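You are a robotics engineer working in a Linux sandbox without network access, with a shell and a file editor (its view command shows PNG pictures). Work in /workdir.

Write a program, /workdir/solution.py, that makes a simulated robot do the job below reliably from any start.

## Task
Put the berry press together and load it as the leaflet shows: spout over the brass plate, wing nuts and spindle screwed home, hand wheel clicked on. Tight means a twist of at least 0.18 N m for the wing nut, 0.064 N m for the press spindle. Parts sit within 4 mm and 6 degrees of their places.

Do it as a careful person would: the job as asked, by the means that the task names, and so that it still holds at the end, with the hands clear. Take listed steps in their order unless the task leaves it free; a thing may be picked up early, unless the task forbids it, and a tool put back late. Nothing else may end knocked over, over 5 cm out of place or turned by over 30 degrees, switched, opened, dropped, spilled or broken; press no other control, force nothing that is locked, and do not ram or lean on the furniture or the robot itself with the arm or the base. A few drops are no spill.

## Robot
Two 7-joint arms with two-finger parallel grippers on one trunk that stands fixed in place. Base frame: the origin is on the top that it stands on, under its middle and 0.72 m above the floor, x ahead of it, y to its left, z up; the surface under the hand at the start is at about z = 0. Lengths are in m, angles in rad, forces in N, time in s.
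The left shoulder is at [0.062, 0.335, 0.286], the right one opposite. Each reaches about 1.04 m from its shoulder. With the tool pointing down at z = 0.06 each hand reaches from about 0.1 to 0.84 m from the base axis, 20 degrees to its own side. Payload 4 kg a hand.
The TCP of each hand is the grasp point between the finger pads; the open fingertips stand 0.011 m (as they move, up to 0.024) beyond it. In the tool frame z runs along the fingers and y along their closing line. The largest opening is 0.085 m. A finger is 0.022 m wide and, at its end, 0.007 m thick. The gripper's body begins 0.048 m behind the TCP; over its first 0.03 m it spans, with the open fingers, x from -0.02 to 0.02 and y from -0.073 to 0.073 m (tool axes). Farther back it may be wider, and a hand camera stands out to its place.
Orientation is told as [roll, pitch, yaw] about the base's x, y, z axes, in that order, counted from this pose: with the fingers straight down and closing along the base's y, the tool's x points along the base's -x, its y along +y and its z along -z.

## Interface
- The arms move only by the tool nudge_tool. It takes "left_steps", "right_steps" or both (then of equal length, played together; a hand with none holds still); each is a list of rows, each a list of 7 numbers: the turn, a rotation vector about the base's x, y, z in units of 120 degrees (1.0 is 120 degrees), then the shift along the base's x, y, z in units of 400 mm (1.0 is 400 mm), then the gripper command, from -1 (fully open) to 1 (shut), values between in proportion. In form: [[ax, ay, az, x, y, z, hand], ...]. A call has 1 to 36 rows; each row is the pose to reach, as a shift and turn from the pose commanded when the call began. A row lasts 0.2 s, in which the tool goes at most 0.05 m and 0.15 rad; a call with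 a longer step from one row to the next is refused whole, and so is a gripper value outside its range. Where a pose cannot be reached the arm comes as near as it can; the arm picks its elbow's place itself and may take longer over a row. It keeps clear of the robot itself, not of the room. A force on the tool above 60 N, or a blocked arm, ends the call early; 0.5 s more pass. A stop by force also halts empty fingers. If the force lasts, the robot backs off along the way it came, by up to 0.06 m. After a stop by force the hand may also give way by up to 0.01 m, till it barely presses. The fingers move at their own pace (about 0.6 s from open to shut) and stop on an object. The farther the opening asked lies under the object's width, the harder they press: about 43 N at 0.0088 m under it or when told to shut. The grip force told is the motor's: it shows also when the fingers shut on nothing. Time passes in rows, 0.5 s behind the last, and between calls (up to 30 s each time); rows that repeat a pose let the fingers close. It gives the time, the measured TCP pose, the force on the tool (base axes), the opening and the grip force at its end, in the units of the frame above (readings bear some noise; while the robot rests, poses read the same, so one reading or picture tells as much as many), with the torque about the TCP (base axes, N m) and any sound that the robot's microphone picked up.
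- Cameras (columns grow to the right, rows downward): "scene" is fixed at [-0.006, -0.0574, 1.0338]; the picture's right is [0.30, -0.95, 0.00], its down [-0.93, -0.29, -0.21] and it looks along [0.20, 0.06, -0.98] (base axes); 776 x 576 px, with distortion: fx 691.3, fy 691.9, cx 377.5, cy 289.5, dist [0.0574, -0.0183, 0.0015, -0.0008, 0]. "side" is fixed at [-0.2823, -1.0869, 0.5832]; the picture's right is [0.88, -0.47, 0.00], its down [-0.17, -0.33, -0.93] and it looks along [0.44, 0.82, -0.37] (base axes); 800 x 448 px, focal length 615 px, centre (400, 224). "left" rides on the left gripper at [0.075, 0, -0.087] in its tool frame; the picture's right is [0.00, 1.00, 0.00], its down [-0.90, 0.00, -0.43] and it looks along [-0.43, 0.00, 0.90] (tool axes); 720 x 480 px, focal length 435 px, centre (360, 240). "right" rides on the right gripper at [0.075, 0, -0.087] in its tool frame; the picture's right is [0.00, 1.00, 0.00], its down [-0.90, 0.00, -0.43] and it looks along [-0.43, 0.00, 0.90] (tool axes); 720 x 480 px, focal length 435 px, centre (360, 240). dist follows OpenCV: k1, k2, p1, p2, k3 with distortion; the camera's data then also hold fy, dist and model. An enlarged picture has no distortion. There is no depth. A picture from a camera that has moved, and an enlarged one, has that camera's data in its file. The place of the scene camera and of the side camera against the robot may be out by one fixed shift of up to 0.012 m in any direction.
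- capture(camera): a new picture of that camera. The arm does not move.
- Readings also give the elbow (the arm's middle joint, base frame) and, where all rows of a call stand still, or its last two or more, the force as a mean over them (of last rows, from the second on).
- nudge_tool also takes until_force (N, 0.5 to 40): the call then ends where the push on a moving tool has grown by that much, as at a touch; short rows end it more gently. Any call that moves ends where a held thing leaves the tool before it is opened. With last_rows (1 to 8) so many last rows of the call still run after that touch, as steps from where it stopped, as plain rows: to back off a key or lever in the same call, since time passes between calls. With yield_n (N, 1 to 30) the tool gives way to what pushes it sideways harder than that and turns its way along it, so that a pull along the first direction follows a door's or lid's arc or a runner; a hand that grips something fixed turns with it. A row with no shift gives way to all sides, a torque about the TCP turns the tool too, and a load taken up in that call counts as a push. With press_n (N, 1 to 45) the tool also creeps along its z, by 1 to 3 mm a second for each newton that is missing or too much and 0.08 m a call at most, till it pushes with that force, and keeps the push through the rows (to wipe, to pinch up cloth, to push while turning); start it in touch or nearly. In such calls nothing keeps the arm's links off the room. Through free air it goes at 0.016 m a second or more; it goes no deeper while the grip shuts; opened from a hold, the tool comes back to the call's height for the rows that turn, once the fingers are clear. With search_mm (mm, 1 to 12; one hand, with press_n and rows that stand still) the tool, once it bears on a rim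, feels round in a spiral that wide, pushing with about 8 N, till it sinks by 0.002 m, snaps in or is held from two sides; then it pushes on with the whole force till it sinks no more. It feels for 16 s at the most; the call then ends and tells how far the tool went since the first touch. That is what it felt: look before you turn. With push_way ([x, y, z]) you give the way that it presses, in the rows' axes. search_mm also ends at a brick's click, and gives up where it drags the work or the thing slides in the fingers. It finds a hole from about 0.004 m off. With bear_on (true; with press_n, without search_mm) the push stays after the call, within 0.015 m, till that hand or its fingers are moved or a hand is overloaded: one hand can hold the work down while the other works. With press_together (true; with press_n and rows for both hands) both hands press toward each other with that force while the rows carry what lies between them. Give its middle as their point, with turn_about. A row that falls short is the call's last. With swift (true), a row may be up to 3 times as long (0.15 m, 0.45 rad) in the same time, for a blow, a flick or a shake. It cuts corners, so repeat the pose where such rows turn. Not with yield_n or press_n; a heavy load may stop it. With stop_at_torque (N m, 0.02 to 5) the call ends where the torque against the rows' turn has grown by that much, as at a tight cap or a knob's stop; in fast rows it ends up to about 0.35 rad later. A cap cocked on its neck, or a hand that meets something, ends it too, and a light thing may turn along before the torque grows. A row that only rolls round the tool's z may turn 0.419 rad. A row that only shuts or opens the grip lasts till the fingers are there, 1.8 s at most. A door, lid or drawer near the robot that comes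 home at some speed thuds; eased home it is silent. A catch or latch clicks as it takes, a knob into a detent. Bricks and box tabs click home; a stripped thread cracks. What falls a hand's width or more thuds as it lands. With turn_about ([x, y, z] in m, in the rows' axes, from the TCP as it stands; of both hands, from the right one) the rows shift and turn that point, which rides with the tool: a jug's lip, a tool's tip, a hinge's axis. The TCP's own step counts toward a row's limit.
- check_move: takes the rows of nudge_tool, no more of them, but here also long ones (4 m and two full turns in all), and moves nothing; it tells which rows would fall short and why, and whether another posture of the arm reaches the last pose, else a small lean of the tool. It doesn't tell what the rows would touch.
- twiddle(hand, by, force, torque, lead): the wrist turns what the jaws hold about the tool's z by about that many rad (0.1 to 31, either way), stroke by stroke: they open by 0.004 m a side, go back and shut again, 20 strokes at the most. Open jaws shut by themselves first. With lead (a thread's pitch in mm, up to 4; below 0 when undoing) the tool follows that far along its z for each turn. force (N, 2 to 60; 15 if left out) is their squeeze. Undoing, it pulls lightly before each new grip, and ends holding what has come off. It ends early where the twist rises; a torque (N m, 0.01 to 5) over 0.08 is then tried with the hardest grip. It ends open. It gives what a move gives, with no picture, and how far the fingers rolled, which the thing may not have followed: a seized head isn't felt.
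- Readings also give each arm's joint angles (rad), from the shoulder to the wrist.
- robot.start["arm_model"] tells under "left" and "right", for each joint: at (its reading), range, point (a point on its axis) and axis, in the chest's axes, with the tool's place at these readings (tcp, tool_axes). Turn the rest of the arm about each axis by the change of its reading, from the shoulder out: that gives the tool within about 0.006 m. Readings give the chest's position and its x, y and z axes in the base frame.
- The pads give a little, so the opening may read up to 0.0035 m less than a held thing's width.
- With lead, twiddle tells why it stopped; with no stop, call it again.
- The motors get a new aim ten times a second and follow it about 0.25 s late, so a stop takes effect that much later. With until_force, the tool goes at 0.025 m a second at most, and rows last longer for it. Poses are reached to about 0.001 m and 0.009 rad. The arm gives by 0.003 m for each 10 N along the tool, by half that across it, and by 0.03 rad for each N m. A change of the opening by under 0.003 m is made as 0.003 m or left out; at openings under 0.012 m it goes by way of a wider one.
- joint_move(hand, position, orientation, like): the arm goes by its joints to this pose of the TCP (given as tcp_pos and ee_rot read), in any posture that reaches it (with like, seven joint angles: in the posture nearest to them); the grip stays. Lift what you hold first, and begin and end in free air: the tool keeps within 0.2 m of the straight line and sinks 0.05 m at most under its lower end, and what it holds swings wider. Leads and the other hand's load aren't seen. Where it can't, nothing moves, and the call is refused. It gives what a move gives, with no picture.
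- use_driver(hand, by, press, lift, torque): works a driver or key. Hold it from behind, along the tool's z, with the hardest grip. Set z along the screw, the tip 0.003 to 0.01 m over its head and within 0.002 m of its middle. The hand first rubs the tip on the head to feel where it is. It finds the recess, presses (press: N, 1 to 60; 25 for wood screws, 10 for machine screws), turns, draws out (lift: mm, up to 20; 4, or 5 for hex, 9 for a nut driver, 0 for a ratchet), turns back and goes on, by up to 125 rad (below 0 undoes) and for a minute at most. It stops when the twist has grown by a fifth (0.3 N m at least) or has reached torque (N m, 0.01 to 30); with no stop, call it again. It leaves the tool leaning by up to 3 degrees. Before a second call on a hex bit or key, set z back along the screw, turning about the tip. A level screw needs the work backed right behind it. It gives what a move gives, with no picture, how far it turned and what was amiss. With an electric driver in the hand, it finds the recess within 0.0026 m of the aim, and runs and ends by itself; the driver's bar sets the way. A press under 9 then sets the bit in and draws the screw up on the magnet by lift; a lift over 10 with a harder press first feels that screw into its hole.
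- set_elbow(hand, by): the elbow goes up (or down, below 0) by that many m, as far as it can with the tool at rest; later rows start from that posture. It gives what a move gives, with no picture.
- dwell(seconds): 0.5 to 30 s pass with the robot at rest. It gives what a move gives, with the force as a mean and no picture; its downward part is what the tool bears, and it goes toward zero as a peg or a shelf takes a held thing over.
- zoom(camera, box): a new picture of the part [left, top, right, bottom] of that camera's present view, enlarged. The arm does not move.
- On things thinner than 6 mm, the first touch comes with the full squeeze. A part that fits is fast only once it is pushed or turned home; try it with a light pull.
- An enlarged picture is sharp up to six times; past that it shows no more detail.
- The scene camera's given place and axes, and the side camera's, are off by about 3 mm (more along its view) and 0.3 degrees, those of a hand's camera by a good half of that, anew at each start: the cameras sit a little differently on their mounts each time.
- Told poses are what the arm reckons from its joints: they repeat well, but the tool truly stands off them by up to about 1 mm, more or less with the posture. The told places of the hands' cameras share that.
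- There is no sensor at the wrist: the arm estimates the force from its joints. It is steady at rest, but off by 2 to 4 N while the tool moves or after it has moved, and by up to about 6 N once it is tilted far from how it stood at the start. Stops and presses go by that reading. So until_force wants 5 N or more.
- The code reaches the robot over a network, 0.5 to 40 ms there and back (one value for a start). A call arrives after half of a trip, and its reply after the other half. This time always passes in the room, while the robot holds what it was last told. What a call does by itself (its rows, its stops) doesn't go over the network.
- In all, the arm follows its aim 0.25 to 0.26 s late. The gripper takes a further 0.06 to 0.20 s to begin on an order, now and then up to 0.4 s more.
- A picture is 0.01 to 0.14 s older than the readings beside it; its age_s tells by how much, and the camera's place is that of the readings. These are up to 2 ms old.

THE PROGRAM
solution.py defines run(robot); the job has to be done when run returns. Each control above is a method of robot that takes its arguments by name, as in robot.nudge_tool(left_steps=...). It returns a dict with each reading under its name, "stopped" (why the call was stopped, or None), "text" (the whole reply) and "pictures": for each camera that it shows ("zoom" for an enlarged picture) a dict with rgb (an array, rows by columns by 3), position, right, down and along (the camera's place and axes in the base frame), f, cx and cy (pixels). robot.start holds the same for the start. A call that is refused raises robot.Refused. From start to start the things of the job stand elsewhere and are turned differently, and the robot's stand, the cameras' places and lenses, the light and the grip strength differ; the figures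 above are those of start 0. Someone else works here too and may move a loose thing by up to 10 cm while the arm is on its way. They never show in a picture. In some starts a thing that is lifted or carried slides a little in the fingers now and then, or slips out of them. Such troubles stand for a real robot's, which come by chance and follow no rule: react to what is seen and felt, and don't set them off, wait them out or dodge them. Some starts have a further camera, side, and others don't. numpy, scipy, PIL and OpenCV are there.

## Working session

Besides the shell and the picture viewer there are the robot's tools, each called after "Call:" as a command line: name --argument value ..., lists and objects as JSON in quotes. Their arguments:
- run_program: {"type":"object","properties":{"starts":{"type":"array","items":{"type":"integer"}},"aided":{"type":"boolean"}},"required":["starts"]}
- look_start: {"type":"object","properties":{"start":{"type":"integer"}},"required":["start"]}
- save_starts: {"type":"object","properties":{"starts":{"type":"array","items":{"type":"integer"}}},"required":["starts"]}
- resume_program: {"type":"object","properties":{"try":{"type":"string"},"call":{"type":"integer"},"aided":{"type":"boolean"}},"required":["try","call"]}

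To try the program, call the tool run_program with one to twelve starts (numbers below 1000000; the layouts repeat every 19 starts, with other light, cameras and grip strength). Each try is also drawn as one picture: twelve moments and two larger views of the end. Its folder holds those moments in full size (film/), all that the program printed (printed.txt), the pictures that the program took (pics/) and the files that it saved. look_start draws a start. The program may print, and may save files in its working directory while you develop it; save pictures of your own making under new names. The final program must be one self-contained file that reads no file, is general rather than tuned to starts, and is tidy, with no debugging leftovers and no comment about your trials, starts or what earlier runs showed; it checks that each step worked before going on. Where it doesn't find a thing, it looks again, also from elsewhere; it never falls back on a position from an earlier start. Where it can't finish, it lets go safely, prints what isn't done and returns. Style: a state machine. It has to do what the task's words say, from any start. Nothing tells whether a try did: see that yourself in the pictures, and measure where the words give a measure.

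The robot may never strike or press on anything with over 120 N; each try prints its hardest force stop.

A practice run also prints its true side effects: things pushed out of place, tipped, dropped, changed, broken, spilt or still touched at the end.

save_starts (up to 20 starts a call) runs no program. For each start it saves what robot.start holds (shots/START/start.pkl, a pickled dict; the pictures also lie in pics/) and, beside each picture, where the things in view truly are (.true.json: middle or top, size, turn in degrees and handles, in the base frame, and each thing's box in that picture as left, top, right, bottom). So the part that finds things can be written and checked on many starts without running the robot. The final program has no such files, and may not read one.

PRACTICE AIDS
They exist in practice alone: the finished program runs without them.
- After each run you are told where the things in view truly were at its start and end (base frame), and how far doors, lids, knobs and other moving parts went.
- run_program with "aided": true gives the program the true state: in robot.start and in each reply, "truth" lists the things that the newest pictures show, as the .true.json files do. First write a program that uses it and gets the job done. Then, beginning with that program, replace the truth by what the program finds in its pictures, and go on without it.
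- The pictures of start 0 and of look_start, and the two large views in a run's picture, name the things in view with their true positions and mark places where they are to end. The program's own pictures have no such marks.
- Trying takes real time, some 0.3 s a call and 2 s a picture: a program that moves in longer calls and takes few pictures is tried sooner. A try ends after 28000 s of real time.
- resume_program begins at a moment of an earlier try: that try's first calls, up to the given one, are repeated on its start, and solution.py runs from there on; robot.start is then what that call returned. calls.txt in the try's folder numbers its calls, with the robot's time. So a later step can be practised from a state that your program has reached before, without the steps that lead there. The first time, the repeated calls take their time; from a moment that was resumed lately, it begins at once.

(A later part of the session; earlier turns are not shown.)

```bash
cd /workdir; cat src/50_job.py
```

```text
# ----------------------------------------------------------------------------
# The job, as a state machine
# ----------------------------------------------------------------------------

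class State(enum.Enum):
    """Each state is carried out by the method of Job that has its name, which gives the next state."""

    PREPARE = enum.auto()
    SURVEY = enum.auto()
    NEXT_PART = enum.auto()
    AIM = enum.auto()
    LOCATE = enum.auto()
    PICK = enum.auto()
    SHOVE = enum.auto()
    HAND_OVER = enum.auto()
    CARRY = enum.auto()
    LOWER = enum.auto()
    LET_GO = enum.auto()
    START_THREAD = enum.auto()
    SCREW = enum.auto()
    CLICK_ON = enum.auto()
    CENTRE = enum.auto()
    VERIFY = enum.auto()
    RECOVER = enum.auto()
    PUT_DOWN = enum.auto()
    FINISH = enum.auto()
    DONE = enum.auto()


class Job:
    STATIONS = ((0.46, 0.47, 10), (0.58, 0.3, 15), (0.38, 0.26, 22), (0.5, 0.08, 10))   # camera x, |y|; lean
    LEAST_MERIT = 0.22
    MOST_SETBACKS = 12
    TWIST_MARGIN = 0.1        # N m that a reading of the twist has to lie above what counts as tight

    def __init__(self, robot):
        self.link = Link(robot)
        self.leaflet = Thing("leaflet", leaflet_shape(), WHITE, 360, askew=25)
        self.foot = Thing("press foot", foot_shape(), RED, 360)
        self.parts = press_parts(self.foot)
        socket = Thing("socket", socket_shape(), BORED)
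        self.boards = [Thing("board", board_shape(), PINE, 180) for _ in range(2)]
        self.scene = Scene(self.link, [self.foot, self.leaflet, socket, *self.parts, *self.boards])
        self.arm = self.scene.arms[0]
        self.aimed = None         # the arm and the base that it has just measured
        self.setbacks = collections.Counter()
        self.drags = 0            # how often a part has been dragged toward the middle
        self.lost = True          # whether the table has to be surveyed

    @property
    def part(self):
        """The part whose turn it is."""
        return next((part for part in self.parts if not part.fitted), None)

    @property
    def snapped(self):
        """Whether the part that was picked up last has been heard to click."""
        return "snap" in self.link.heard or "click" in self.link.heard

    def run(self, state=State.PREPARE):
        while state is not State.DONE:
            try:
                state = getattr(self, state.name.lower())()
            except Setback as setback:
                print(f"Setback: {setback}.")
                self.lost |= isinstance(setback, Lost)
                self.setbacks[self.part] += 1
                state = State.RECOVER if self.setbacks[self.part] < self.MOST_SETBACKS + 3 else State.FINISH

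    def use(self, arm):
        """Work with this arm, with the other one out of its way."""
        self.scene.other(arm).park()
        self.arm = arm
        return arm

    def move_press(self, foot_pose):
        """Note a new pose of the foot, with all that it carries."""
        for part in self.parts:
            if part.fitted:
                part.pose = foot_pose @ inv(self.foot.pose) @ part.pose
        self.foot.pose = foot_pose

    def measure_press(self, thing):
        """Measure the foot, and from close by one thing of the press; tells whether that was seen."""
        foot, frames = self.foot, [(self.foot.centre, 0.115)]
        if thing is not foot:
            frames.append((thing.centre, thing.shape.radius + 0.012))
        wide, *close = self.arm.inspect(thing.centre, *frames, variant=self.setbacks[self.part])
        at, share = refine(foot, foot.pose[None], [view.behind(self.scene.solids([foot])) for view in wide], 6, UPRIGHT)
        if share < foot.least_share:
            raise Lost("the press is no longer where it was seen")
        self.move_press(pose(-at[2, 3] * Z) @ at)
        if close:
            views = [view.behind(self.scene.solids([thing])) for view in close[0]]
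            at, share = (refine(thing, thing.seat[None], views, 4, SIDEWAYS) if thing.shape.rounded
                         else refine(thing, thing.pose[None], views, spin=bool(thing.period and thing.thread)))
            if share < thing.least_share:
                return False
            thing.seen_at(at)
        self.aimed = self.arm, thing
        return True

    def check_press(self):
        """Make sure, from where the hand is, that the foot still stands where it was measured."""
        foot = self.foot
        view = self.arm.look().behind(self.arm.hand_solids()[2:] + self.scene.solids([foot]))
        at, share = refine(foot, foot.pose[None], [view], 3, ON_TABLE)
        if share < 0.25 or np.linalg.norm((at - foot.pose)[:3, 3]) > 4 * MM:
            raise Setback("the press seems to have been moved")

    def find(self, survey, thing, found):
        """Give the thing its likeliest pose and further leads; it cannot be one that is `found` already."""
        press = [(part.shape, part.pose) for part in self.parts if part.fitted]
        astray, shape = self.setbacks[thing] > 0, thing.shape
        finds = [] if thing.pose is None else [(1.15 * merit, at) for merit, at in survey.at(thing, thing.pose, press)]
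        if astray or not any(merit > 0.7 for merit, _ in finds):
            finds += survey.on_table(thing, tumbled=astray)
        if astray and thing.handled:
            press.append((self.foot.shape, self.foot.pose))
            finds += [(0.7 * merit, at) for merit, at in survey.at(thing, thing.seat, press) + survey.on_press(thing, press)
                      if thing.could_rest(at, press)]
        taken, leads = [other.centre for other in found if other.name == thing.name], []
        for merit, at in sorted(finds, key=lambda find: -find[0]):
            centre = apply(at, shape.centre)
            if merit > 0.3 * self.LEAST_MERIT and all(np.linalg.norm(centre - other) > 0.6 * shape.radius for other in taken):
                taken.append(centre)
                leads.append((merit, at if isinstance(thing, Part) else pose(-min(0, at[2, 3]) * Z) @ at))
        best = leads.pop(0)[1] if leads and leads[0][0] > self.LEAST_MERIT else None
        thing.leads = [at for _, at in leads[:5]]
        if thing is not self.foot:
            thing.pose = best
        elif best is None:
            raise Lost("the press foot is not to be seen")
        else:
            self.move_press(best)
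            survey.bound(thing)

    def find_all(self, survey):
        """Find one thing after the other, the plainest first; the boards come last, as things lie on them."""
        fitted = [part for part in self.parts if part.fitted]
        found = list(fitted)
        for thing in sorted(self.scene.things, key=lambda t: (not t.striking, t in self.boards, self.setbacks[t])):
            if thing not in fitted:
                self.find(survey, thing, found)
                if thing.pose is not None:
                    found.append(thing)
                    survey.explain([thing, *fitted] if thing is self.foot else [thing])

    def touch(self, part):
        """Set the shut fingertips on top of a part."""
        arm, top = self.arm, apply(part.pose, part.shape.corners[:, 2].max() * Z)
        tools = pose(top, [tool_axes(yaw * DEG) for yaw in ALL_ROUND]) @ pose(-finger_reach(0) * MM * Z)
        tools = tools[np.argsort(arm.chain.strain(tools) + 0.1 * np.linalg.norm(rotvec(inv(arm.tool) @ tools), axis=1))]
        arm.grip(0)
        if not any(arm.go(pose(HOVER * Z) @ tool, [tool]) for tool in tools[:8]):
            raise Setback(f"the {arm.name} hand cannot get at the {part.name}")
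        if not arm.line(arm.aim @ pose((HOVER + 0.006) * Z), speed=0.008, until_force=5):
            raise Setback(f"the fingertips do not meet the {part.name}")

    # The states

    def prepare(self):
        for arm in self.scene.arms:
            arm.rise(arm.rest[2, 3])
        for arm in sorted(self.scene.arms, key=lambda arm: -arm.side * arm.tool[1, 3]):
            arm.park()
        return State.SURVEY

    def survey(self):
        """Look over the table from high up, each time from other places, and find everything on it."""
        views, attempt = [], sum(self.setbacks.values())
        jitter = np.random.default_rng(attempt).uniform(-0.04, 0.04, (len(self.STATIONS), 3)) * bool(attempt)
        for arm in self.scene.arms[::-1]:
            self.use(arm).grip(WIDE_OPEN)
            for (x, y, lean), shift in zip(self.STATIONS, jitter):
                arm.calibrated = arm.calibrated or arm.calibrate()
                eye = pose(shift + (x, y * arm.side, 0.52), tool_axes(0, -lean * DEG))
                if arm.go(eye @ pose(-CAMERA_MOUNT[:3, 3])):
                    views.append(arm.look())
            if self.foot.pose is not None:
                with contextlib.suppress(Setback):
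                    pair, = arm.inspect(self.foot.centre, (self.foot.centre, 0.125), variant=attempt)
                    views += [view.coarser(self.foot.centre, 1) for view in pair]
        self.find_all(Survey(views, self.scene.trunk))
        self.aimed, self.lost = None, False
        return State.NEXT_PART

    def next_part(self):
        return State.AIM if self.part else State.FINISH

    def aim(self):
        part = self.part
        if part.pose is None and not part.leads:
            raise Lost(f"the {part.name} is not to be seen where it was expected")
        part.seen_at(part.leads.pop(0) if part.pose is None else part.pose)
        nearest = self.scene.arms[int(part.centre[1] < 0)]
        picker, grip, _ = next(self.scene.pickups(part), (nearest, None, 0))
        placer = picker if grip is None or grip.final else self.scene.other(picker)
        if self.aimed != (placer, part.base):
            self.use(placer)
            if not self.measure_press(part.base):
                raise Setback(f"the {part.base.name} is not to be seen in the press")
        self.use(picker)
        return State.LOCATE

    def locate(self):
        """Measure the part from close by; where it is not there, go on to the next lead."""
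        part, views, share = self.part, [], 0
        frame = part.centre, 1.2 * part.shape.radius + 0.009
        for arm in (self.arm, self.scene.other(self.arm)):
            with contextlib.suppress(Setback):
                pair, = self.use(arm).inspect(part.centre, frame, variant=self.setbacks[part])
                views = [view.among(self.scene.solids([part])) for view in pair]
                break
        for spread, count in ((0.002, 300), (0.3 * part.shape.radius, 1500)):
            if views and share < part.least_share + 0.15:
                starts = np.concatenate([[part.pose], part.guesses(part.centre, spread, count, tumbled=True)])
                at, share = refine(part, starts, views, spin=bool(part.period))
        if share < part.least_share:
            part.missed_at.append(part.centre)
            part.pose = None
            return State.AIM
        part.seen_at(at)
        part.leads = []
        return State.VERIFY if part.seated and not part.thread else State.PICK

    def pick(self):
        part = self.part
        on_thread = part.on_thread
        for arm, grip, gap in itertools.islice(self.scene.pickups(part), 24):
            tool = part.pose @ grip.tool
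            self.use(arm).asked_gap = gap
            onward = tool @ stroke(FIRST_STROKE) if on_thread else [pose(0.03 * Z) @ tool]
            if (grip.final or not on_thread) and arm.go(tool @ standoff(part, grip), [tool, *onward]):
                break
        else:
            return State.SHOVE
        arm.take(part, grip)
        if on_thread:
            arm.release(part.thread.span)
            arm.run(arm.aim @ stroke(FIRST_STROKE))
            return State.SCREW
        if arm.line(pose(0.025 * Z) @ arm.aim, speed=0.025, until_force=10):
            if arm.feels():
                arm.release(gap)
            raise Setback(f"the {part.name} did not come up with the hand")
        self.link.heard = ""
        return State.CARRY if grip.final else State.HAND_OVER

    def shove(self):
        """Push a part that no hand can take out into the open."""
        part = self.part
        for arm, first, last in itertools.islice(self.scene.shoves(part), self.setbacks[part], 30):
            self.use(arm).asked_gap = 0
            if arm.go(pose(0.05 * Z) @ first, [first, last]):
                if not arm.line(first, speed=0.025, until_force=6):
                    arm.line(last, speed=0.02, until_force=8)
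                raise Lost(f"the {part.name} had to be pushed into the open")
        raise Lost(f"no hand can get at the {part.name}")

    def hand_over(self):
        part, giver, taker = self.part, self.arm, self.scene.other(self.arm)
        for tool, grip in itertools.islice(self.scene.meetings(giver), 0, 150, 5):
            if not giver.go(tool, [tool @ pose(-0.06 * Z)]):
                continue
            giver.check_hold()
            part.pose = giver.tool @ giver.in_hand
            first, second, before, goal = part.pose @ grip.tool @ np.array(
                [pose((0, -0.05, -0.08)), pose((0, 0.05, -0.08)), standoff(part, grip), pose()])
            taker.asked_gap = WIDE_OPEN
            if taker.go(first, [second, before, goal]):
                break
        else:
            raise Setback(f"the {part.name} cannot be passed on and has to be put down")
        views = [taker.look(part.centre, part.shape.radius + 0.008)]
        taker.travel(stepped([first, second]))
        views.append(taker.look(part.centre, part.shape.radius + 0.008))
        part.pose, _ = refine(part, part.pose[None], views, 4)
        taker.asked_gap = min(WIDE_OPEN, grip.width + SLACK)
        taker.travel(stepped([second, part.pose @ grip.tool @ standoff(part, grip)], 0.015))
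        taker.take(part, grip)
        giver.release(min(WIDE_OPEN, giver.hold.width + SLACK))
        giver.line(giver.aim @ pose(-0.06 * Z))
        self.use(taker).check_hold()
        return State.CARRY

    def carry(self):
        part, arm = self.part, self.arm
        lift = pose((part.entry - part.fall + HOVER) * Z)
        onward = [pose(), *stroke(FIRST_STROKE)] if part.thread else [pose()]
        placings = self.scene.placings(arm, part, arm.in_hand, arm.hold.width)[:8]
        if not any(arm.go(lift @ tool, tool @ onward) for _, tool in placings):
            raise Setback(f"the {arm.name} arm finds no way to bring the {part.name} to the press")
        for _ in range(4):
            slid = arm.check_hold()
            arm.settle(lift @ self.goal())
            if slid < 1.5 * MM:
                self.check_press()
                return State.LOWER
        raise Setback(f"the {part.name} keeps sliding in the fingers")

    def goal(self):
        """The tool pose, near its present one, at which the held part would be let go in its place."""
        part, seat = self.part, self.part.seat
        now = inv(seat) @ self.arm.tool @ self.arm.in_hand
        yaw = rotvec(rot(swing(now[:3, 2], Z)) @ now[:3, :3])[2]
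        if part.period and not part.thread:
            yaw = round(yaw / DEG / part.period) * part.period * DEG
        return pose(part.fall * Z) @ seat @ turn(yaw * Z) @ inv(self.arm.in_hand)

    def lower(self):
        """Lower the held part till it bears; where it catches on the way, try just beside."""
        part, arm = self.part, self.arm
        rest = part.thread.length * MM if part.thread else 1.5 * MM * part.snaps
        lift = pose((part.entry - part.fall + 0.003) * Z)
        for aside in [np.zeros(3), *(1.3 * MM * compass(np.array([0, 3, 1, 4, 2, 5]) * 60 * DEG))]:
            goal = pose(aside) @ self.goal()
            arm.line(lift @ goal, goal, speed=0.012, until_force=6)
            if arm.tool[2, 3] < goal[2, 3] + rest + 3.5 * MM:
                return State.START_THREAD if part.thread else State.LET_GO
            arm.settle(lift @ goal)
            arm.check_hold()
        raise Setback(f"the {part.name} does not go down into its place")

    def let_go(self):
        part, arm = self.part, self.arm
        arm.release(max(13, arm.hold.width + LET_GO))
        part.pose = part.seat @ turn(heading((inv(part.seat) @ part.pose)[:3, 0]) * Z)
        arm.line(pose(0.035 * Z) @ arm.aim)
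        return State.VERIFY

    def start_thread(self):
        part, arm = self.part, self.arm
        stopped = arm.run(arm.aim @ arm.in_hand @ stroke(-FIRST_STROKE, 0.14) @ inv(arm.in_hand), press_n=3)
        arm.release(part.thread.span)
        if stopped:
            raise Setback(f"the {part.name} does not start on its thread")
        return State.SCREW

    def screw(self):
        """Turn the part stroke by stroke. Its twist is what the wrist's torque drops by as the fingers open."""
        part, arm, thread = self.part, self.arm, self.part.thread
        lowest = part.seat[2, 3] + thread.tcp * MM
        end = pose(part.seat[:3, 3] * (X + Y), rot(swing(arm.aim[:3, 2], -Z)) @ arm.aim[:3, :3])
        height, roll = lowest + np.clip(part.misfit()[1], 0, (thread.length - 0.5 * thread.pitch) * MM), 0.0
        arm.settle(pose(height * Z) @ end)
        wings = heading((inv(end) @ part.pose)[:3, 0])

        def rolled(to, step, pitch=0):
            rolls = np.linspace(roll, to, int(abs(to - roll) / step) + 2)
            heights = np.maximum(height - (rolls - roll) * pitch * MM / (2 * np.pi), lowest)
            return pose(np.outer(heights, Z)) @ end @ turn(np.outer(rolls, Z))

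        nips, proofs = 2 * bool(self.setbacks[part]), 0
        for _ in range(int(3 * thread.length / thread.pitch) + 12):
            back = (wings + FIRST_STROKE) % np.pi - FIRST_STROKE if part.period else -FIRST_STROKE
            back = roll if nips and roll < -thread.nip else back
            arm.run(rolled(back, 0.4))
            roll = back
            arm.grip(0)
            to = back + thread.nip if nips else 0
            way = rolled(to, 0.4 if height > lowest + 1.5 * thread.pitch * MM else 0.2, thread.pitch)
            stopped = arm.run(way[1:], **({} if nips else {"stop_at_torque": 0.5}))
            roll = wrap(rotvec(inv(end) @ arm.tool)[2] + FIRST_STROKE / 2) - FIRST_STROKE / 2
            height, wings = np.interp(roll, (back, to), way[[0, -1], 2, 3]), roll
            force, torque = arm.reading("force"), arm.reading("torque")[2]
            arm.grip(thread.span)
            end[:2, 3] += 0.07 * MM * np.clip(force - arm.reading("force"), -6, 6)[:2]
            proof = int(np.clip((torque - arm.reading("torque")[2] - thread.tight) / self.TWIST_MARGIN, 0, 2))
            nips = 4 if stopped or proof else max(0, nips - 1)
            proofs = proofs + proof if nips else 0
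            if proofs >= 2 + (height > lowest + 2 * MM):
                part.pose = part.seat @ turn(heading((inv(part.seat) @ arm.tool)[:3, 0]) * Z)
                arm.line(pose(0.04 * Z) @ arm.aim)
                return State.VERIFY
        raise Setback(f"the {part.name} does not get tight")

    def click_on(self):
        """Press on the dome with the shut fingertips, harder and harder, till it is heard to snap."""
        part, arm = self.part, self.arm
        self.touch(part)
        for force in (16, 24, 32, 39, 45, 45):
            arm.run([arm.aim] * 10, press_n=force)
            if self.snapped:
                arm.line(arm.aim @ pose(-0.03 * Z))
                return State.VERIFY
        raise Setback(f"the {part.name} does not click on")

    def centre(self):
        """Drag a part that has bounced aside to the middle of the press, under a light touch."""
        part, arm = self.part, self.arm
        self.touch(part)
        shift = (self.foot.pose - part.pose)[:3, 3] * (X + Y)
        arm.run(pose(np.outer(np.linspace(0, 1, 8), shift)) @ arm.aim, press_n=4)
        arm.line(pose(0.03 * Z) @ arm.aim, speed=0.05)
        self.drags += 1
        return State.VERIFY

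    def verify(self):
        part = self.part
        self.arm.asked_gap = WIDE_OPEN
        if not self.measure_press(part):
            raise Setback(f"the {part.name} is not to be seen in its place")
        if not part.seated:
            raise Setback(f"the {part.name} does not sit right")
        if part.snaps and not self.snapped:
            return State.CLICK_ON
        if part.fall and np.linalg.norm((self.foot.pose - part.pose)[:2, 3]) > (2 + 0.4 * self.drags) * MM:
            return State.CENTRE
        part.fitted = True
        return State.NEXT_PART

    def recover(self):
        """Get both hands empty and out of the way, then begin the step anew."""
        self.aimed = None
        for arm in sorted(self.scene.arms, key=lambda arm: bool(arm.held)):
            if arm.held and arm.feels():
                self.arm = arm
                return State.PUT_DOWN
            if arm.held:
                arm.release(WIDE_OPEN if arm.tool[2, 3] > 0.2 else arm.gap)
                self.part.pose, self.lost = None, True
            if not arm.parked:
                arm.withdraw()
                arm.park()
        if self.setbacks[self.part] >= self.MOST_SETBACKS:
            return State.FINISH
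        return State.SURVEY if self.lost else State.NEXT_PART

    def put_down(self):
        arm = self.arm
        if not any(arm.go(tool, [pose(-0.035 * Z) @ tool]) for tool in itertools.islice(self.scene.restings(arm), 12)):
            arm.park()
            raise Setback(f"the {arm.name} arm finds no place for the {arm.held.name}")
        arm.line(pose(-0.035 * Z) @ arm.aim, speed=0.015, until_force=6)
        arm.release(min(WIDE_OPEN, arm.gap + SLACK))
        return State.RECOVER

    def finish(self):
        left = [part.name for part in self.parts if not part.fitted]
        print(f"Not done: {', '.join(left)}." if left else "The press is together and loaded.")
        return State.DONE


def run(robot):
    Job(robot).run()
```

```bash
cd /workdir; cat src/30_arm.py
```

```text
# ----------------------------------------------------------------------------
# The arms
# ----------------------------------------------------------------------------

DOWN = np.diag([-1.0, 1.0, -1.0])
CAMERA_MOUNT = pose((0.075, 0, -0.087), rot(-25.46 * DEG * Y) @ rot(90 * DEG * Z))
CAMERA_F, CAMERA_WIDTH, CAMERA_HEIGHT = 435, 720, 480
WIDE_OPEN = 85               # mm
SLACK, LET_GO = 12, 6        # mm by which the fingers open wider than a part, to take it and to let it go
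HOVER = 0.01                 # m by which a part waits above its base for the last look
FIRST_STROKE = 270 * DEG     # how far a thread is started before the first new grip


class Setback(Exception):
    """A step did not work; the state machine decides how to go on."""


class Lost(Setback):
    """A thing is not where it was thought to be."""


def tool_axes(yaw, lean=0.0, lean_to=None):
    """Fingers down with the camera on the side `yaw`, then the wrist leant toward `lean_to`."""
    lean_to = yaw if lean_to is None else lean_to
    return rot(lean * compass(lean_to + np.pi / 2)) @ rot((yaw + np.pi) * Z) @ DOWN


def roll_between(start, goal):
    """The turn about the z axis that is left between two poses once that axis has swung from one to the other."""
    return rotvec((rot(swing(start[:3, 2], goal[:3, 2])) @ start[:3, :3]).T @ goal[:3, :3])[2]


def between(start, goal, shares, extra_roll=0.0):
    """Poses on the way from start to goal: a straight line, a swing of the fingers and a roll about them."""
    shares = np.asarray(shares, float)[:, None]
    tilt, roll = swing(start[:3, 2], goal[:3, 2]), roll_between(start, goal) + extra_roll
    axes = rot(shares * tilt) @ start[:3, :3] @ rot(shares * roll * Z)
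    return pose(start[:3, 3] + shares * (goal[:3, 3] - start[:3, 3]), axes)


def stepped(poses, shift=0.04, swivel=0.13):
    """The way through the poses, without the first, cut into steps no longer than given."""
    steps = []
    for a, b in zip(poses[:-1], poses[1:]):
        length = max(np.linalg.norm(b[:3, 3] - a[:3, 3]) / shift, np.linalg.norm(rotvec(inv(a) @ b)) / swivel)
        if length > 1e-6 or not steps:
            steps.extend(between(a, b, np.linspace(0, 1, int(length) + 2)[1:]))
    return np.array(steps).reshape(-1, 4, 4)


def stroke(by, step=0.3):
    """Turns about the fingers, up to the angle `by`; above zero they screw a thread in."""
    return turn(np.outer(np.linspace(0, by, int(abs(by) / step) + 2)[1:], Z))


class Chain:
    """The joints of one arm, to foresee its postures."""

    def __init__(self, model, chest):
        self.at, self.limits = np.array(model["at"]), np.array(model["range"])
        self.points, self.axes = apply(chest, model["point"]), unit(model["axis"]) @ chest[:3, :3].T
        self.tool = chest @ pose(model["tcp"], rot(rotvec(np.array(model["tool_axes"]).T)))
        self.spins = np.cross(np.eye(3), self.axes[:, None])
        self.shoulder = self.points[1]
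        corners = np.vstack([self.points[[1, 3, 5]], self.tool[:3, 3]])
        self.upper, self.fore, self.hand = np.linalg.norm(np.diff(corners, axis=0), axis=1)

    def forward(self, joints):
        change = (joints - self.at)[:, None, None]
        turns = np.eye(3) + np.sin(change) * self.spins + (1 - np.cos(change)) * self.spins @ self.spins
        links = pose(self.points - (turns @ self.points[..., None])[..., 0], turns)
        links = np.array(list(itertools.accumulate(links, np.matmul)))
        points = (links[:, :3, :3] @ self.points[..., None])[..., 0] + links[:, :3, 3]
        return links[-1] @ self.tool, points, (links[:, :3, :3] @ self.axes[..., None])[..., 0]

    def follow(self, joints, tools):
        """The last joint angles, and elbow and wrist along the way, as the tool runs through the poses.

        None where a joint would come to its end.
        """
        bends = []
        room = np.minimum(0.04, np.minimum(joints - self.limits[:, 0], self.limits[:, 1] - joints) - 0.02)
        for goal in tools:
            for _ in range(8):
                tool, points, axes = self.forward(joints)
                error = np.r_[goal[:3, 3] - tool[:3, 3], np.cross(tool[:3, :3].T, goal[:3, :3].T).sum(0) / 2]
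                if np.abs(error).max() < 0.004:
                    break
                jacobian = np.vstack([np.cross(axes, tool[:3, 3] - points).T, axes.T])
                joints = joints + jacobian.T @ np.linalg.solve(jacobian @ jacobian.T + 2e-4 * np.eye(6), error)
            else:
                return None
            if np.any(joints < self.limits[:, 0] + room) or np.any(joints > self.limits[:, 1] - room):
                return None
            bends.append(points[[3, 5]])
        return joints, np.array(bends)

    def strain(self, tools):
        """How awkward each tool pose is with the elbow up: near 0 for easy, 1 near a joint's end, else infinite."""
        reach = tools[..., :3, 3] - self.hand * tools[..., :3, 2] - self.shoulder
        span, out = np.linalg.norm(reach, axis=-1), unit(reach)
        bend = np.arccos(np.clip((span ** 2 - self.upper ** 2 - self.fore ** 2) / (2 * self.upper * self.fore), -1, 1))
        rise = np.arctan2(self.fore * np.sin(bend), self.upper + self.fore * np.cos(bend))[..., None]
        hinge = unit(np.cross(Z, out))
        forearm = unit(reach - self.upper * (np.cos(rise) * out + np.sin(rise) * np.cross(out, hinge)))
        fingers = tools[..., :3, 2]
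        middle = unit(forearm + fingers)
        hinge = hinge - 2 * middle * np.sum(middle * hinge, -1, keepdims=True)
        roll, wrist = angle(hinge, -tools[..., :3, 1]), angle(forearm, fingers)
        room = np.minimum.reduce([2.5 - bend, 0.4 * (bend - 0.4), 2.0 - wrist, 0.4 * (2.9 - roll), out[..., 0] + 0.2])
        return np.where(room > 0, np.exp(-np.maximum(room, 0) / 0.12) + 0.06 * roll, np.inf)


class Link:
    """The line to the robot, with the newest readings and the sounds that were picked up."""

    def __init__(self, robot):
        self.robot, self.readings, self.heard = robot, robot.start, ""

    def call(self, control, **arguments):
        try:
            reply = getattr(self.robot, control)(**arguments)
        except self.robot.Refused as refusal:
            raise Setback(f"{control} was refused: {refusal}") from refusal
        if "left_tcp_pos" in reply:
            self.readings = reply
        self.heard += str(reply.get("heard") or "")
        return reply


class Arm:
    """One arm with its hand and camera."""

    DETOURS = (((0, 0), 0), ((0.01, 0.01), 1), ((0.05, 0), 0), ((0, 0.05), 0), ((0.06, 0.06), 0.7), ((0.15, 0.15), 0))

    def __init__(self, link, name, scene):
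        start = link.robot.start
        self.link, self.name, self.scene = link, name, scene
        self.side = 1 if name == "left" else -1
        self.chain = Chain(start["arm_model"][name], pose(start["chest position"], np.array(start["chest axes"]).T))
        self.rest = pose((0.43, 0.47 * self.side, 0.38), tool_axes(0.35 * self.side))
        self.mount, self.calibrated = CAMERA_MOUNT, False
        self.aim = self.tool      # the pose that the arm is told to hold
        self.astray = False       # whether its last move ended elsewhere than planned
        self.asked_gap = WIDE_OPEN
        self.held = None          # the part in the fingers
        self.in_hand = None       # its pose in the tool's axes
        self.hold = None          # the grip by which it was taken
        self.depth_error = None   # by how much the one camera misjudges its distance

    # Readings

    def reading(self, what):
        return np.array(self.link.readings[f"{self.name}_{what}"], float)

    @property
    def tool(self):
        return pose(self.reading("tcp_pos"), Rotation.from_euler("xyz", self.reading("ee_rot")).as_matrix() @ DOWN)

    @property
    def gap(self):
        return float(self.reading("finger_gap")) / MM

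    def hand_solids(self):
        solids = [(finger_shape(round(self.gap)), self.tool), (PALM, self.tool)]
        return solids + [(self.held.shape, self.tool @ self.in_hand)] if self.held else solids

    def arm_solids(self):
        shoulder, elbow, wrist = self.chain.forward(self.reading("joint angles"))[1][[1, 3, 5]]
        return [(UPPER_ARM, pose(shoulder, rot(swing(Z, elbow - shoulder)))),
                (FOREARM, pose(elbow, rot(swing(Z, wrist - elbow))))]

    # Plain moves

    def _rows(self, tools):
        start, turns = self.aim, [np.zeros(3)]
        for vector in rotvec(tools[:, :3, :3] @ start[:3, :3].T):
            turns.append(min(vector, vector - 2 * np.pi * unit(vector), key=lambda v: np.linalg.norm(v - turns[-1])))
        turns = np.array(turns[1:]) / (120 * DEG)
        grip = np.full(len(tools), np.clip(1 - 2 * self.asked_gap / WIDE_OPEN, -1, 1))
        return {f"{self.name}_steps": np.column_stack([turns, (tools[:, :3, 3] - start[:3, 3]) / 0.4, grip]).tolist()}

    def run(self, tools, **options):
        """Play the poses as rows. Gives why the arm was stopped, or None."""
        for chunk in np.array_split(np.asarray(tools), (len(tools) + 33) // 34):
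            while len(chunk):
                if self.astray:
                    chunk = np.concatenate([stepped([self.aim, chunk[0]]), chunk[1:]])
                far = np.flatnonzero(np.linalg.norm(rotvec(inv(self.aim) @ chunk), axis=1) > 2.9)
                now, chunk = np.split(chunk, [far[0] if len(far) else len(chunk)])
                stopped = self.link.call("nudge_tool", **self._rows(now), **options)["stopped"]
                end = now[-1] @ pose(apply(inv(now[-1]), self.tool[:3, 3]) * Z * ("press_n" in options))
                self.astray = bool(stopped) or np.abs(self.tool - end)[:3, 3].max() > 4 * MM
                self.aim = self.tool if self.astray else end
                if stopped:
                    return stopped
        return None

    def line(self, *goals, speed=0.1, **options):
        """Go straight through the goals, at `speed` m/s."""
        return self.run(stepped([self.aim, *goals], speed * 0.2, min(0.13, 0.03 + speed)), **options)

    def settle(self, goal):
        """Go to a pose close by in free air, and make up for what a load has drawn the arm off its aim."""
        for _ in range(3):
            self.line(goal, speed=0.04)
            if np.linalg.norm((self.tool - goal)[:3, 3]) < 1.2 * MM:
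                return
            self.aim, self.astray = self.tool, True

    def grip(self, gap):
        self.asked_gap = gap
        self.run([self.aim])

    def release(self, gap):
        """Open the fingers; what they held is taken to be where it was let go."""
        if self.held:
            self.held.pose = self.tool @ self.in_hand
        self.held = self.in_hand = None
        self.grip(gap)

    # Planned moves

    def body_points(self, gap=None):
        """Points on the hand, and on what it holds, in the tool's axes."""
        points = [finger_shape(round(max(self.gap, self.asked_gap) if gap is None else min(gap, WIDE_OPEN))).surface, PALM.surface]
        if self.held:
            points.append(apply(self.in_hand, self.held.shape.surface))
        return np.vstack(points)

    def _margin(self, tools, bends):
        """How well hand and forearm keep clear on a way: by 0.02, 0.01 or 0 m. Near its ends less is needed."""
        room = self.scene.room(self, tools, self.body_points()[::3])
        forearm = bends[:, :1] + np.linspace(0.3, 1, 8)[:, None] * (bends[:, 1:] - bends[:, :1])
        arm_room = clearance(forearm, self.scene.obstacles(self), 0.06)
        gone = np.r_[0, np.cumsum(np.linalg.norm(np.diff(tools[:, :2, 3], axis=0), axis=1))]
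        for margin in (0.02, 0.01):
            need = np.minimum(room[0] + 5 * margin * gone, room[-1] + 5 * margin * (gone[-1] - gone)) - 0.004
            if (np.all(room >= np.minimum(need, margin))
                    and arm_room.min() > min(arm_room[0], arm_room[-1], 0.045 + margin) - 0.005):
                return margin
        return 0

    def reaches(self, tools):
        """Whether the robot finds every pose of this way in reach."""
        some = np.unique(np.linspace(0, len(tools) - 1, 36).round().astype(int))
        return "fall short" not in self.link.call("check_move", **self._rows(tools[some]))["text"]

    def _ways(self, goal, forward, righted):
        """Yield ways up, across and down to the goal, at several heights and rolling either way round.

        At the top they lie `forward` of their two ends, with the fingers `righted` by that share.
        """
        start = self.aim
        heights = [0] + [z for z in (0.14, 0.2, 0.26, 0.34, 0.42) if z > min(start[2, 3], goal[2, 3]) + 0.02]
        for height in heights:
            a, b = (pose(end[:3, 3] + (x, 0, max(0, height - end[2, 3])),
                         rot(righted * swing(end[:3, 2], -Z)) @ end[:3, :3]) for x, end in zip(forward, (start, goal)))
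            roll = roll_between(a, b)
            for extra in (0, -np.copysign(2 * np.pi, roll)):
                count = int(max(abs(roll + extra) / 0.3, np.linalg.norm((b - a)[:3, 3]) / 0.15)) + 2
                yield stepped([start, *between(a, b, np.linspace(0, 1, count), extra), goal])

    def route(self, goal, then=()):
        """A clear way to the goal from which the arm can go on straight through `then`, or None."""
        onward, tight = stepped([goal, *then]), []
        for forward, righted in self.DETOURS:
            ways = []
            for way in self._ways(goal, forward, righted):
                posture = self.chain.follow(self.reading("joint angles"), way)
                if posture and self.chain.follow(posture[0], onward):
                    ways.append((len(way) + 15 * np.abs(posture[0][[4, 6]]).sum(), way, posture[1]))
            for _, way, bends in sorted(ways, key=lambda entry: entry[0]):
                margin = self._margin(np.concatenate([[self.aim], stepped([self.aim, *way], 0.02)]), bends)
                if margin == 0.02 and self.reaches(np.concatenate([way, onward])):
                    return way
                tight += [way] * (margin == 0.01)
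        return next((way for way in tight[:3] if self.reaches(np.concatenate([way, onward]))), None)

    def travel(self, way):
        stopped = self.run(np.concatenate([way, way[-1:]]))
        if stopped or np.linalg.norm(self.tool[:3, 3] - way[-1][:3, 3]) > 0.008:
            raise Setback(f"the {self.name} arm did not arrive ({stopped})")
        self.aim = between(self.aim, self.tool, [0.25])[0]

    def go(self, goal, then=()):
        """Travel to the goal if there is a way; tells whether there was."""
        way = self.route(goal, then)
        if way is not None:
            self.travel(way)
        return way is not None

    def rise(self, height):
        """Straight up, as far toward `height` as the arm gets."""
        way = stepped([self.aim, pose(Z * max(0, height - self.aim[2, 3])) @ self.aim], 0.03)
        while len(way) and not self.chain.follow(self.reading("joint angles"), way):
            way = way[:-1]
        if len(way):
            self.run(way)

    @property
    def parked(self):
        return np.abs(self.tool - self.rest).max() < 0.02

    def withdraw(self):
        """Let go of whatever the fingers press on, and draw them straight back."""
        if self.reading("gripper_force") > 5 and self.gap > 1:
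            self.release(min(WIDE_OPEN, self.gap + SLACK))
        self.line(self.aim @ pose(-0.04 * Z))

    def park(self):
        """Go to the resting pose, out of the other arm's way, with the elbow up and the wrist unwound."""
        if not self.parked and not self.go(self.rest):
            self.rise(self.rest[2, 3] + 0.04)
            self.go(self.rest)
        easy = np.array([-0.35, 0.1, 0, 1.55, 0, 1.5, 0])
        if not self.parked or np.abs(self.reading("joint angles") - easy).max() > 0.7:
            with contextlib.suppress(Setback):
                self.link.call("joint_move", hand=self.name, position=self.rest[:3, 3].tolist(), like=easy.tolist(),
                               orientation=Rotation.from_matrix(self.rest[:3, :3] @ DOWN).as_euler("xyz").tolist())
            self.aim = self.tool
        if not self.parked:
            raise Setback(f"the {self.name} arm finds no way to its resting pose")

    # The camera

    def look(self, at=None, radius=None):
        """A view from the hand's camera, enlarged about the point `at` if one is given."""
        camera = self.tool @ self.mount
        if at is None:
            data = self.link.call("capture", camera=self.name)["pictures"][self.name]
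        else:
            x, y, depth = apply(inv(camera), at)
            depth = max(depth, 0.03)
            half = np.clip(CAMERA_F * radius / depth, 40, CAMERA_HEIGHT / 2) * np.array([1.5, 1])
            size = np.array([CAMERA_WIDTH, CAMERA_HEIGHT])
            middle = np.clip(size / 2 + CAMERA_F * np.array([x, y]) / depth, half, size - half)
            box = np.r_[middle - half, middle + half].round().astype(int).tolist()
            data = self.link.call("zoom", camera=self.name, box=box)["pictures"]["zoom"]
        return View(Picture(data), camera, self.hand_solids()[:1] + self.scene.other(self).hand_solids()[:2])

    def calibrate(self):
        """Find how the camera sits on the hand from where it sees the finger pads."""
        views = [self.look(apply(self.tool, (0, side * 0.046, -0.008)), 0.022) for side in (-1, 1)]
        views = [View(view.picture, CAMERA_MOUNT) for view in views]
        pads = pad_shape(self.gap)
        starts = pose(list(itertools.product((-3 * MM, 0, 3 * MM), repeat=3)))
        found, scores = fit(pads, starts, views, (3, 2, 1.5, 1, 1, 0.5, 0.5, 0.3), 200, SHIFT_ONLY)
        found, scores = fit(pads, found[:1], views, (0.5, 0.5, 0.3, 0.3) + (0.15,) * 8)
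        good = scores[0] > 0.6 and np.linalg.norm(rotvec(found[0])) < 1.5 * DEG
        if good:
            self.mount = inv(found[0]) @ CAMERA_MOUNT
        return good

    def inspect(self, at, *frames, variant=0):
        """Look at a point from two places side by side. For each (point, radius) in `frames`, gives both views."""
        far = max(0.2, 3 * min(radius for _, radius in frames))
        back = pose(-CAMERA_MOUNT[:3, 3] - far * rot(-15 * DEG * Y) @ Z)
        tools = pose(at, [tool_axes(yaw * DEG, lean * DEG) for lean in (0, 15, 30) for yaw in ALL_ROUND]) @ back
        pairs = np.stack([tools @ pose(side * 0.33 * far * Y) for side in (-1, 1)], 1)
        costs = (self.chain.strain(pairs).sum(1) + angle(tools[:, :3, 2], -Z)
                 + 0.1 * np.linalg.norm(rotvec(inv(self.tool) @ tools), axis=1)
                 + bool(variant) * np.random.default_rng(variant).uniform(0, 2, len(tools)))
        for pair in pairs[np.argsort(costs)[:min(30, np.isfinite(costs).sum())]]:
            first, second = sorted(pair, key=lambda tool: np.linalg.norm(tool[:3, 3] - self.tool[:3, 3]))
            if (self.scene.room(self, between(first, second, np.linspace(0, 1, 5)), self.body_points()).min() > 0.015
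                    and self.go(first, [second])):
                views = [self.look(*frame) for frame in frames]
                self.travel(stepped([first, second]))
                return [[view, self.look(*frame)] for view, frame in zip(views, frames)]
        raise Setback(f"the {self.name} hand finds no place to look from")

    # Holding

    def take(self, part, grip):
        """From just before the part: look once more, close in and grasp."""
        view = self.look(part.centre, part.shape.radius + 0.01).behind(self.scene.solids([part]))
        camera = view.camera
        seen, share = refine(part, (inv(camera) @ part.pose)[None], [view.within(camera)], 2, SIDEWAYS)
        if share < 0.25:
            raise Lost(f"the {part.name} is no longer where it was seen")
        if np.linalg.norm((camera @ seen - part.pose)[:3, 3]) > 2.5 * MM:
            raise Setback(f"the {part.name} has shifted")
        part.pose = (camera @ seen + part.pose) / 2
        goal = part.pose @ grip.tool
        self.line(goal @ pose(apply(inv(goal), self.aim[:3, 3]) * Z), goal, speed=0.02, until_force=8)
        if np.linalg.norm((self.aim - goal)[:3, 3]) > 2 * MM:
            raise Setback(f"the fingers met something on the way to the {part.name}")
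        self.grip(max(0, grip.width - part.squeeze))
        if not self.feels(grip):
            self.grip(min(WIDE_OPEN, max(grip.width, self.gap) + SLACK))
            raise Setback(f"the fingers did not close on the {part.name}")
        self.held, self.hold, self.in_hand, self.depth_error = part, grip, inv(grip.tool), np.zeros(3)
        part.handled = True
        seen, centre = self._see_held(), apply(inv(self.tool), part.centre)
        sight = unit(centre - self.mount[:3, 3])
        self.depth_error = sight * np.clip((apply(seen, part.shape.centre) - centre) @ sight / 2, -MM, MM)

    def feels(self, grip=None):
        """Whether the fingers have stopped on something, and on something as wide as the grip if one is given."""
        return self.gap > self.asked_gap + 0.6 and (grip is None or abs(self.gap - grip.width + 1) < 4.5)

    def _see_held(self):
        """The pose of the held part in the tool's axes, as the hand's camera sees it.

        One picture does not tell the distance of a part that is seen from its side, nor the tilt of a rounded one.
        """
        part = self.held
        centre = apply(self.in_hand, part.shape.centre)
        sight = turn(swing(Z, (centre - self.mount[:3, 3]) * (X + Z)))
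        views = [self.look(apply(self.tool, centre), part.shape.radius + 0.008).within(self.tool @ sight)]
        pads = pose((finger_reach(self.gap) - 7) * MM * Z)
        starts = inv(sight) @ pads @ turn(np.outer((0, -6, 6, -14, 14), DEG * Y)) @ inv(pads)
        starts = starts @ pose(self.depth_error) @ self.in_hand
        shifts = (1, 1, self.hold.final and not part.shape.rounded)
        seen, _ = refine(part, starts[:1], views, 3, (0, 0, 0, *shifts))
        if not part.shape.rounded:
            slender = bool(part.period or part.thread)
            tipped, _ = refine(part, np.array([*starts, seen]), views, 3, (slender, 1, slender, *shifts))
            options = np.array([seen, tipped, tipped @ turn(-rotvec(inv(seen) @ tipped) * Z)])
            seen = max(options, key=lambda at: refine(part, at[None], views, 1, (0, 0, 0, *shifts))[1]
                       - 0.4 * np.linalg.norm(rotvec(inv(options[0]) @ at)))
        return sight @ seen

    def check_hold(self):
        """Feel and see how the part sits in the fingers; gives how far it has slid, in m."""
        part, before = self.held, self.in_hand
        if not self.feels(self.hold):
            raise Setback(f"the {part.name} no longer sits in the fingers")
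        self.in_hand = pose(-self.depth_error) @ self._see_held()
        return np.linalg.norm(apply(self.in_hand - before, part.shape.corners), axis=1).max()
```

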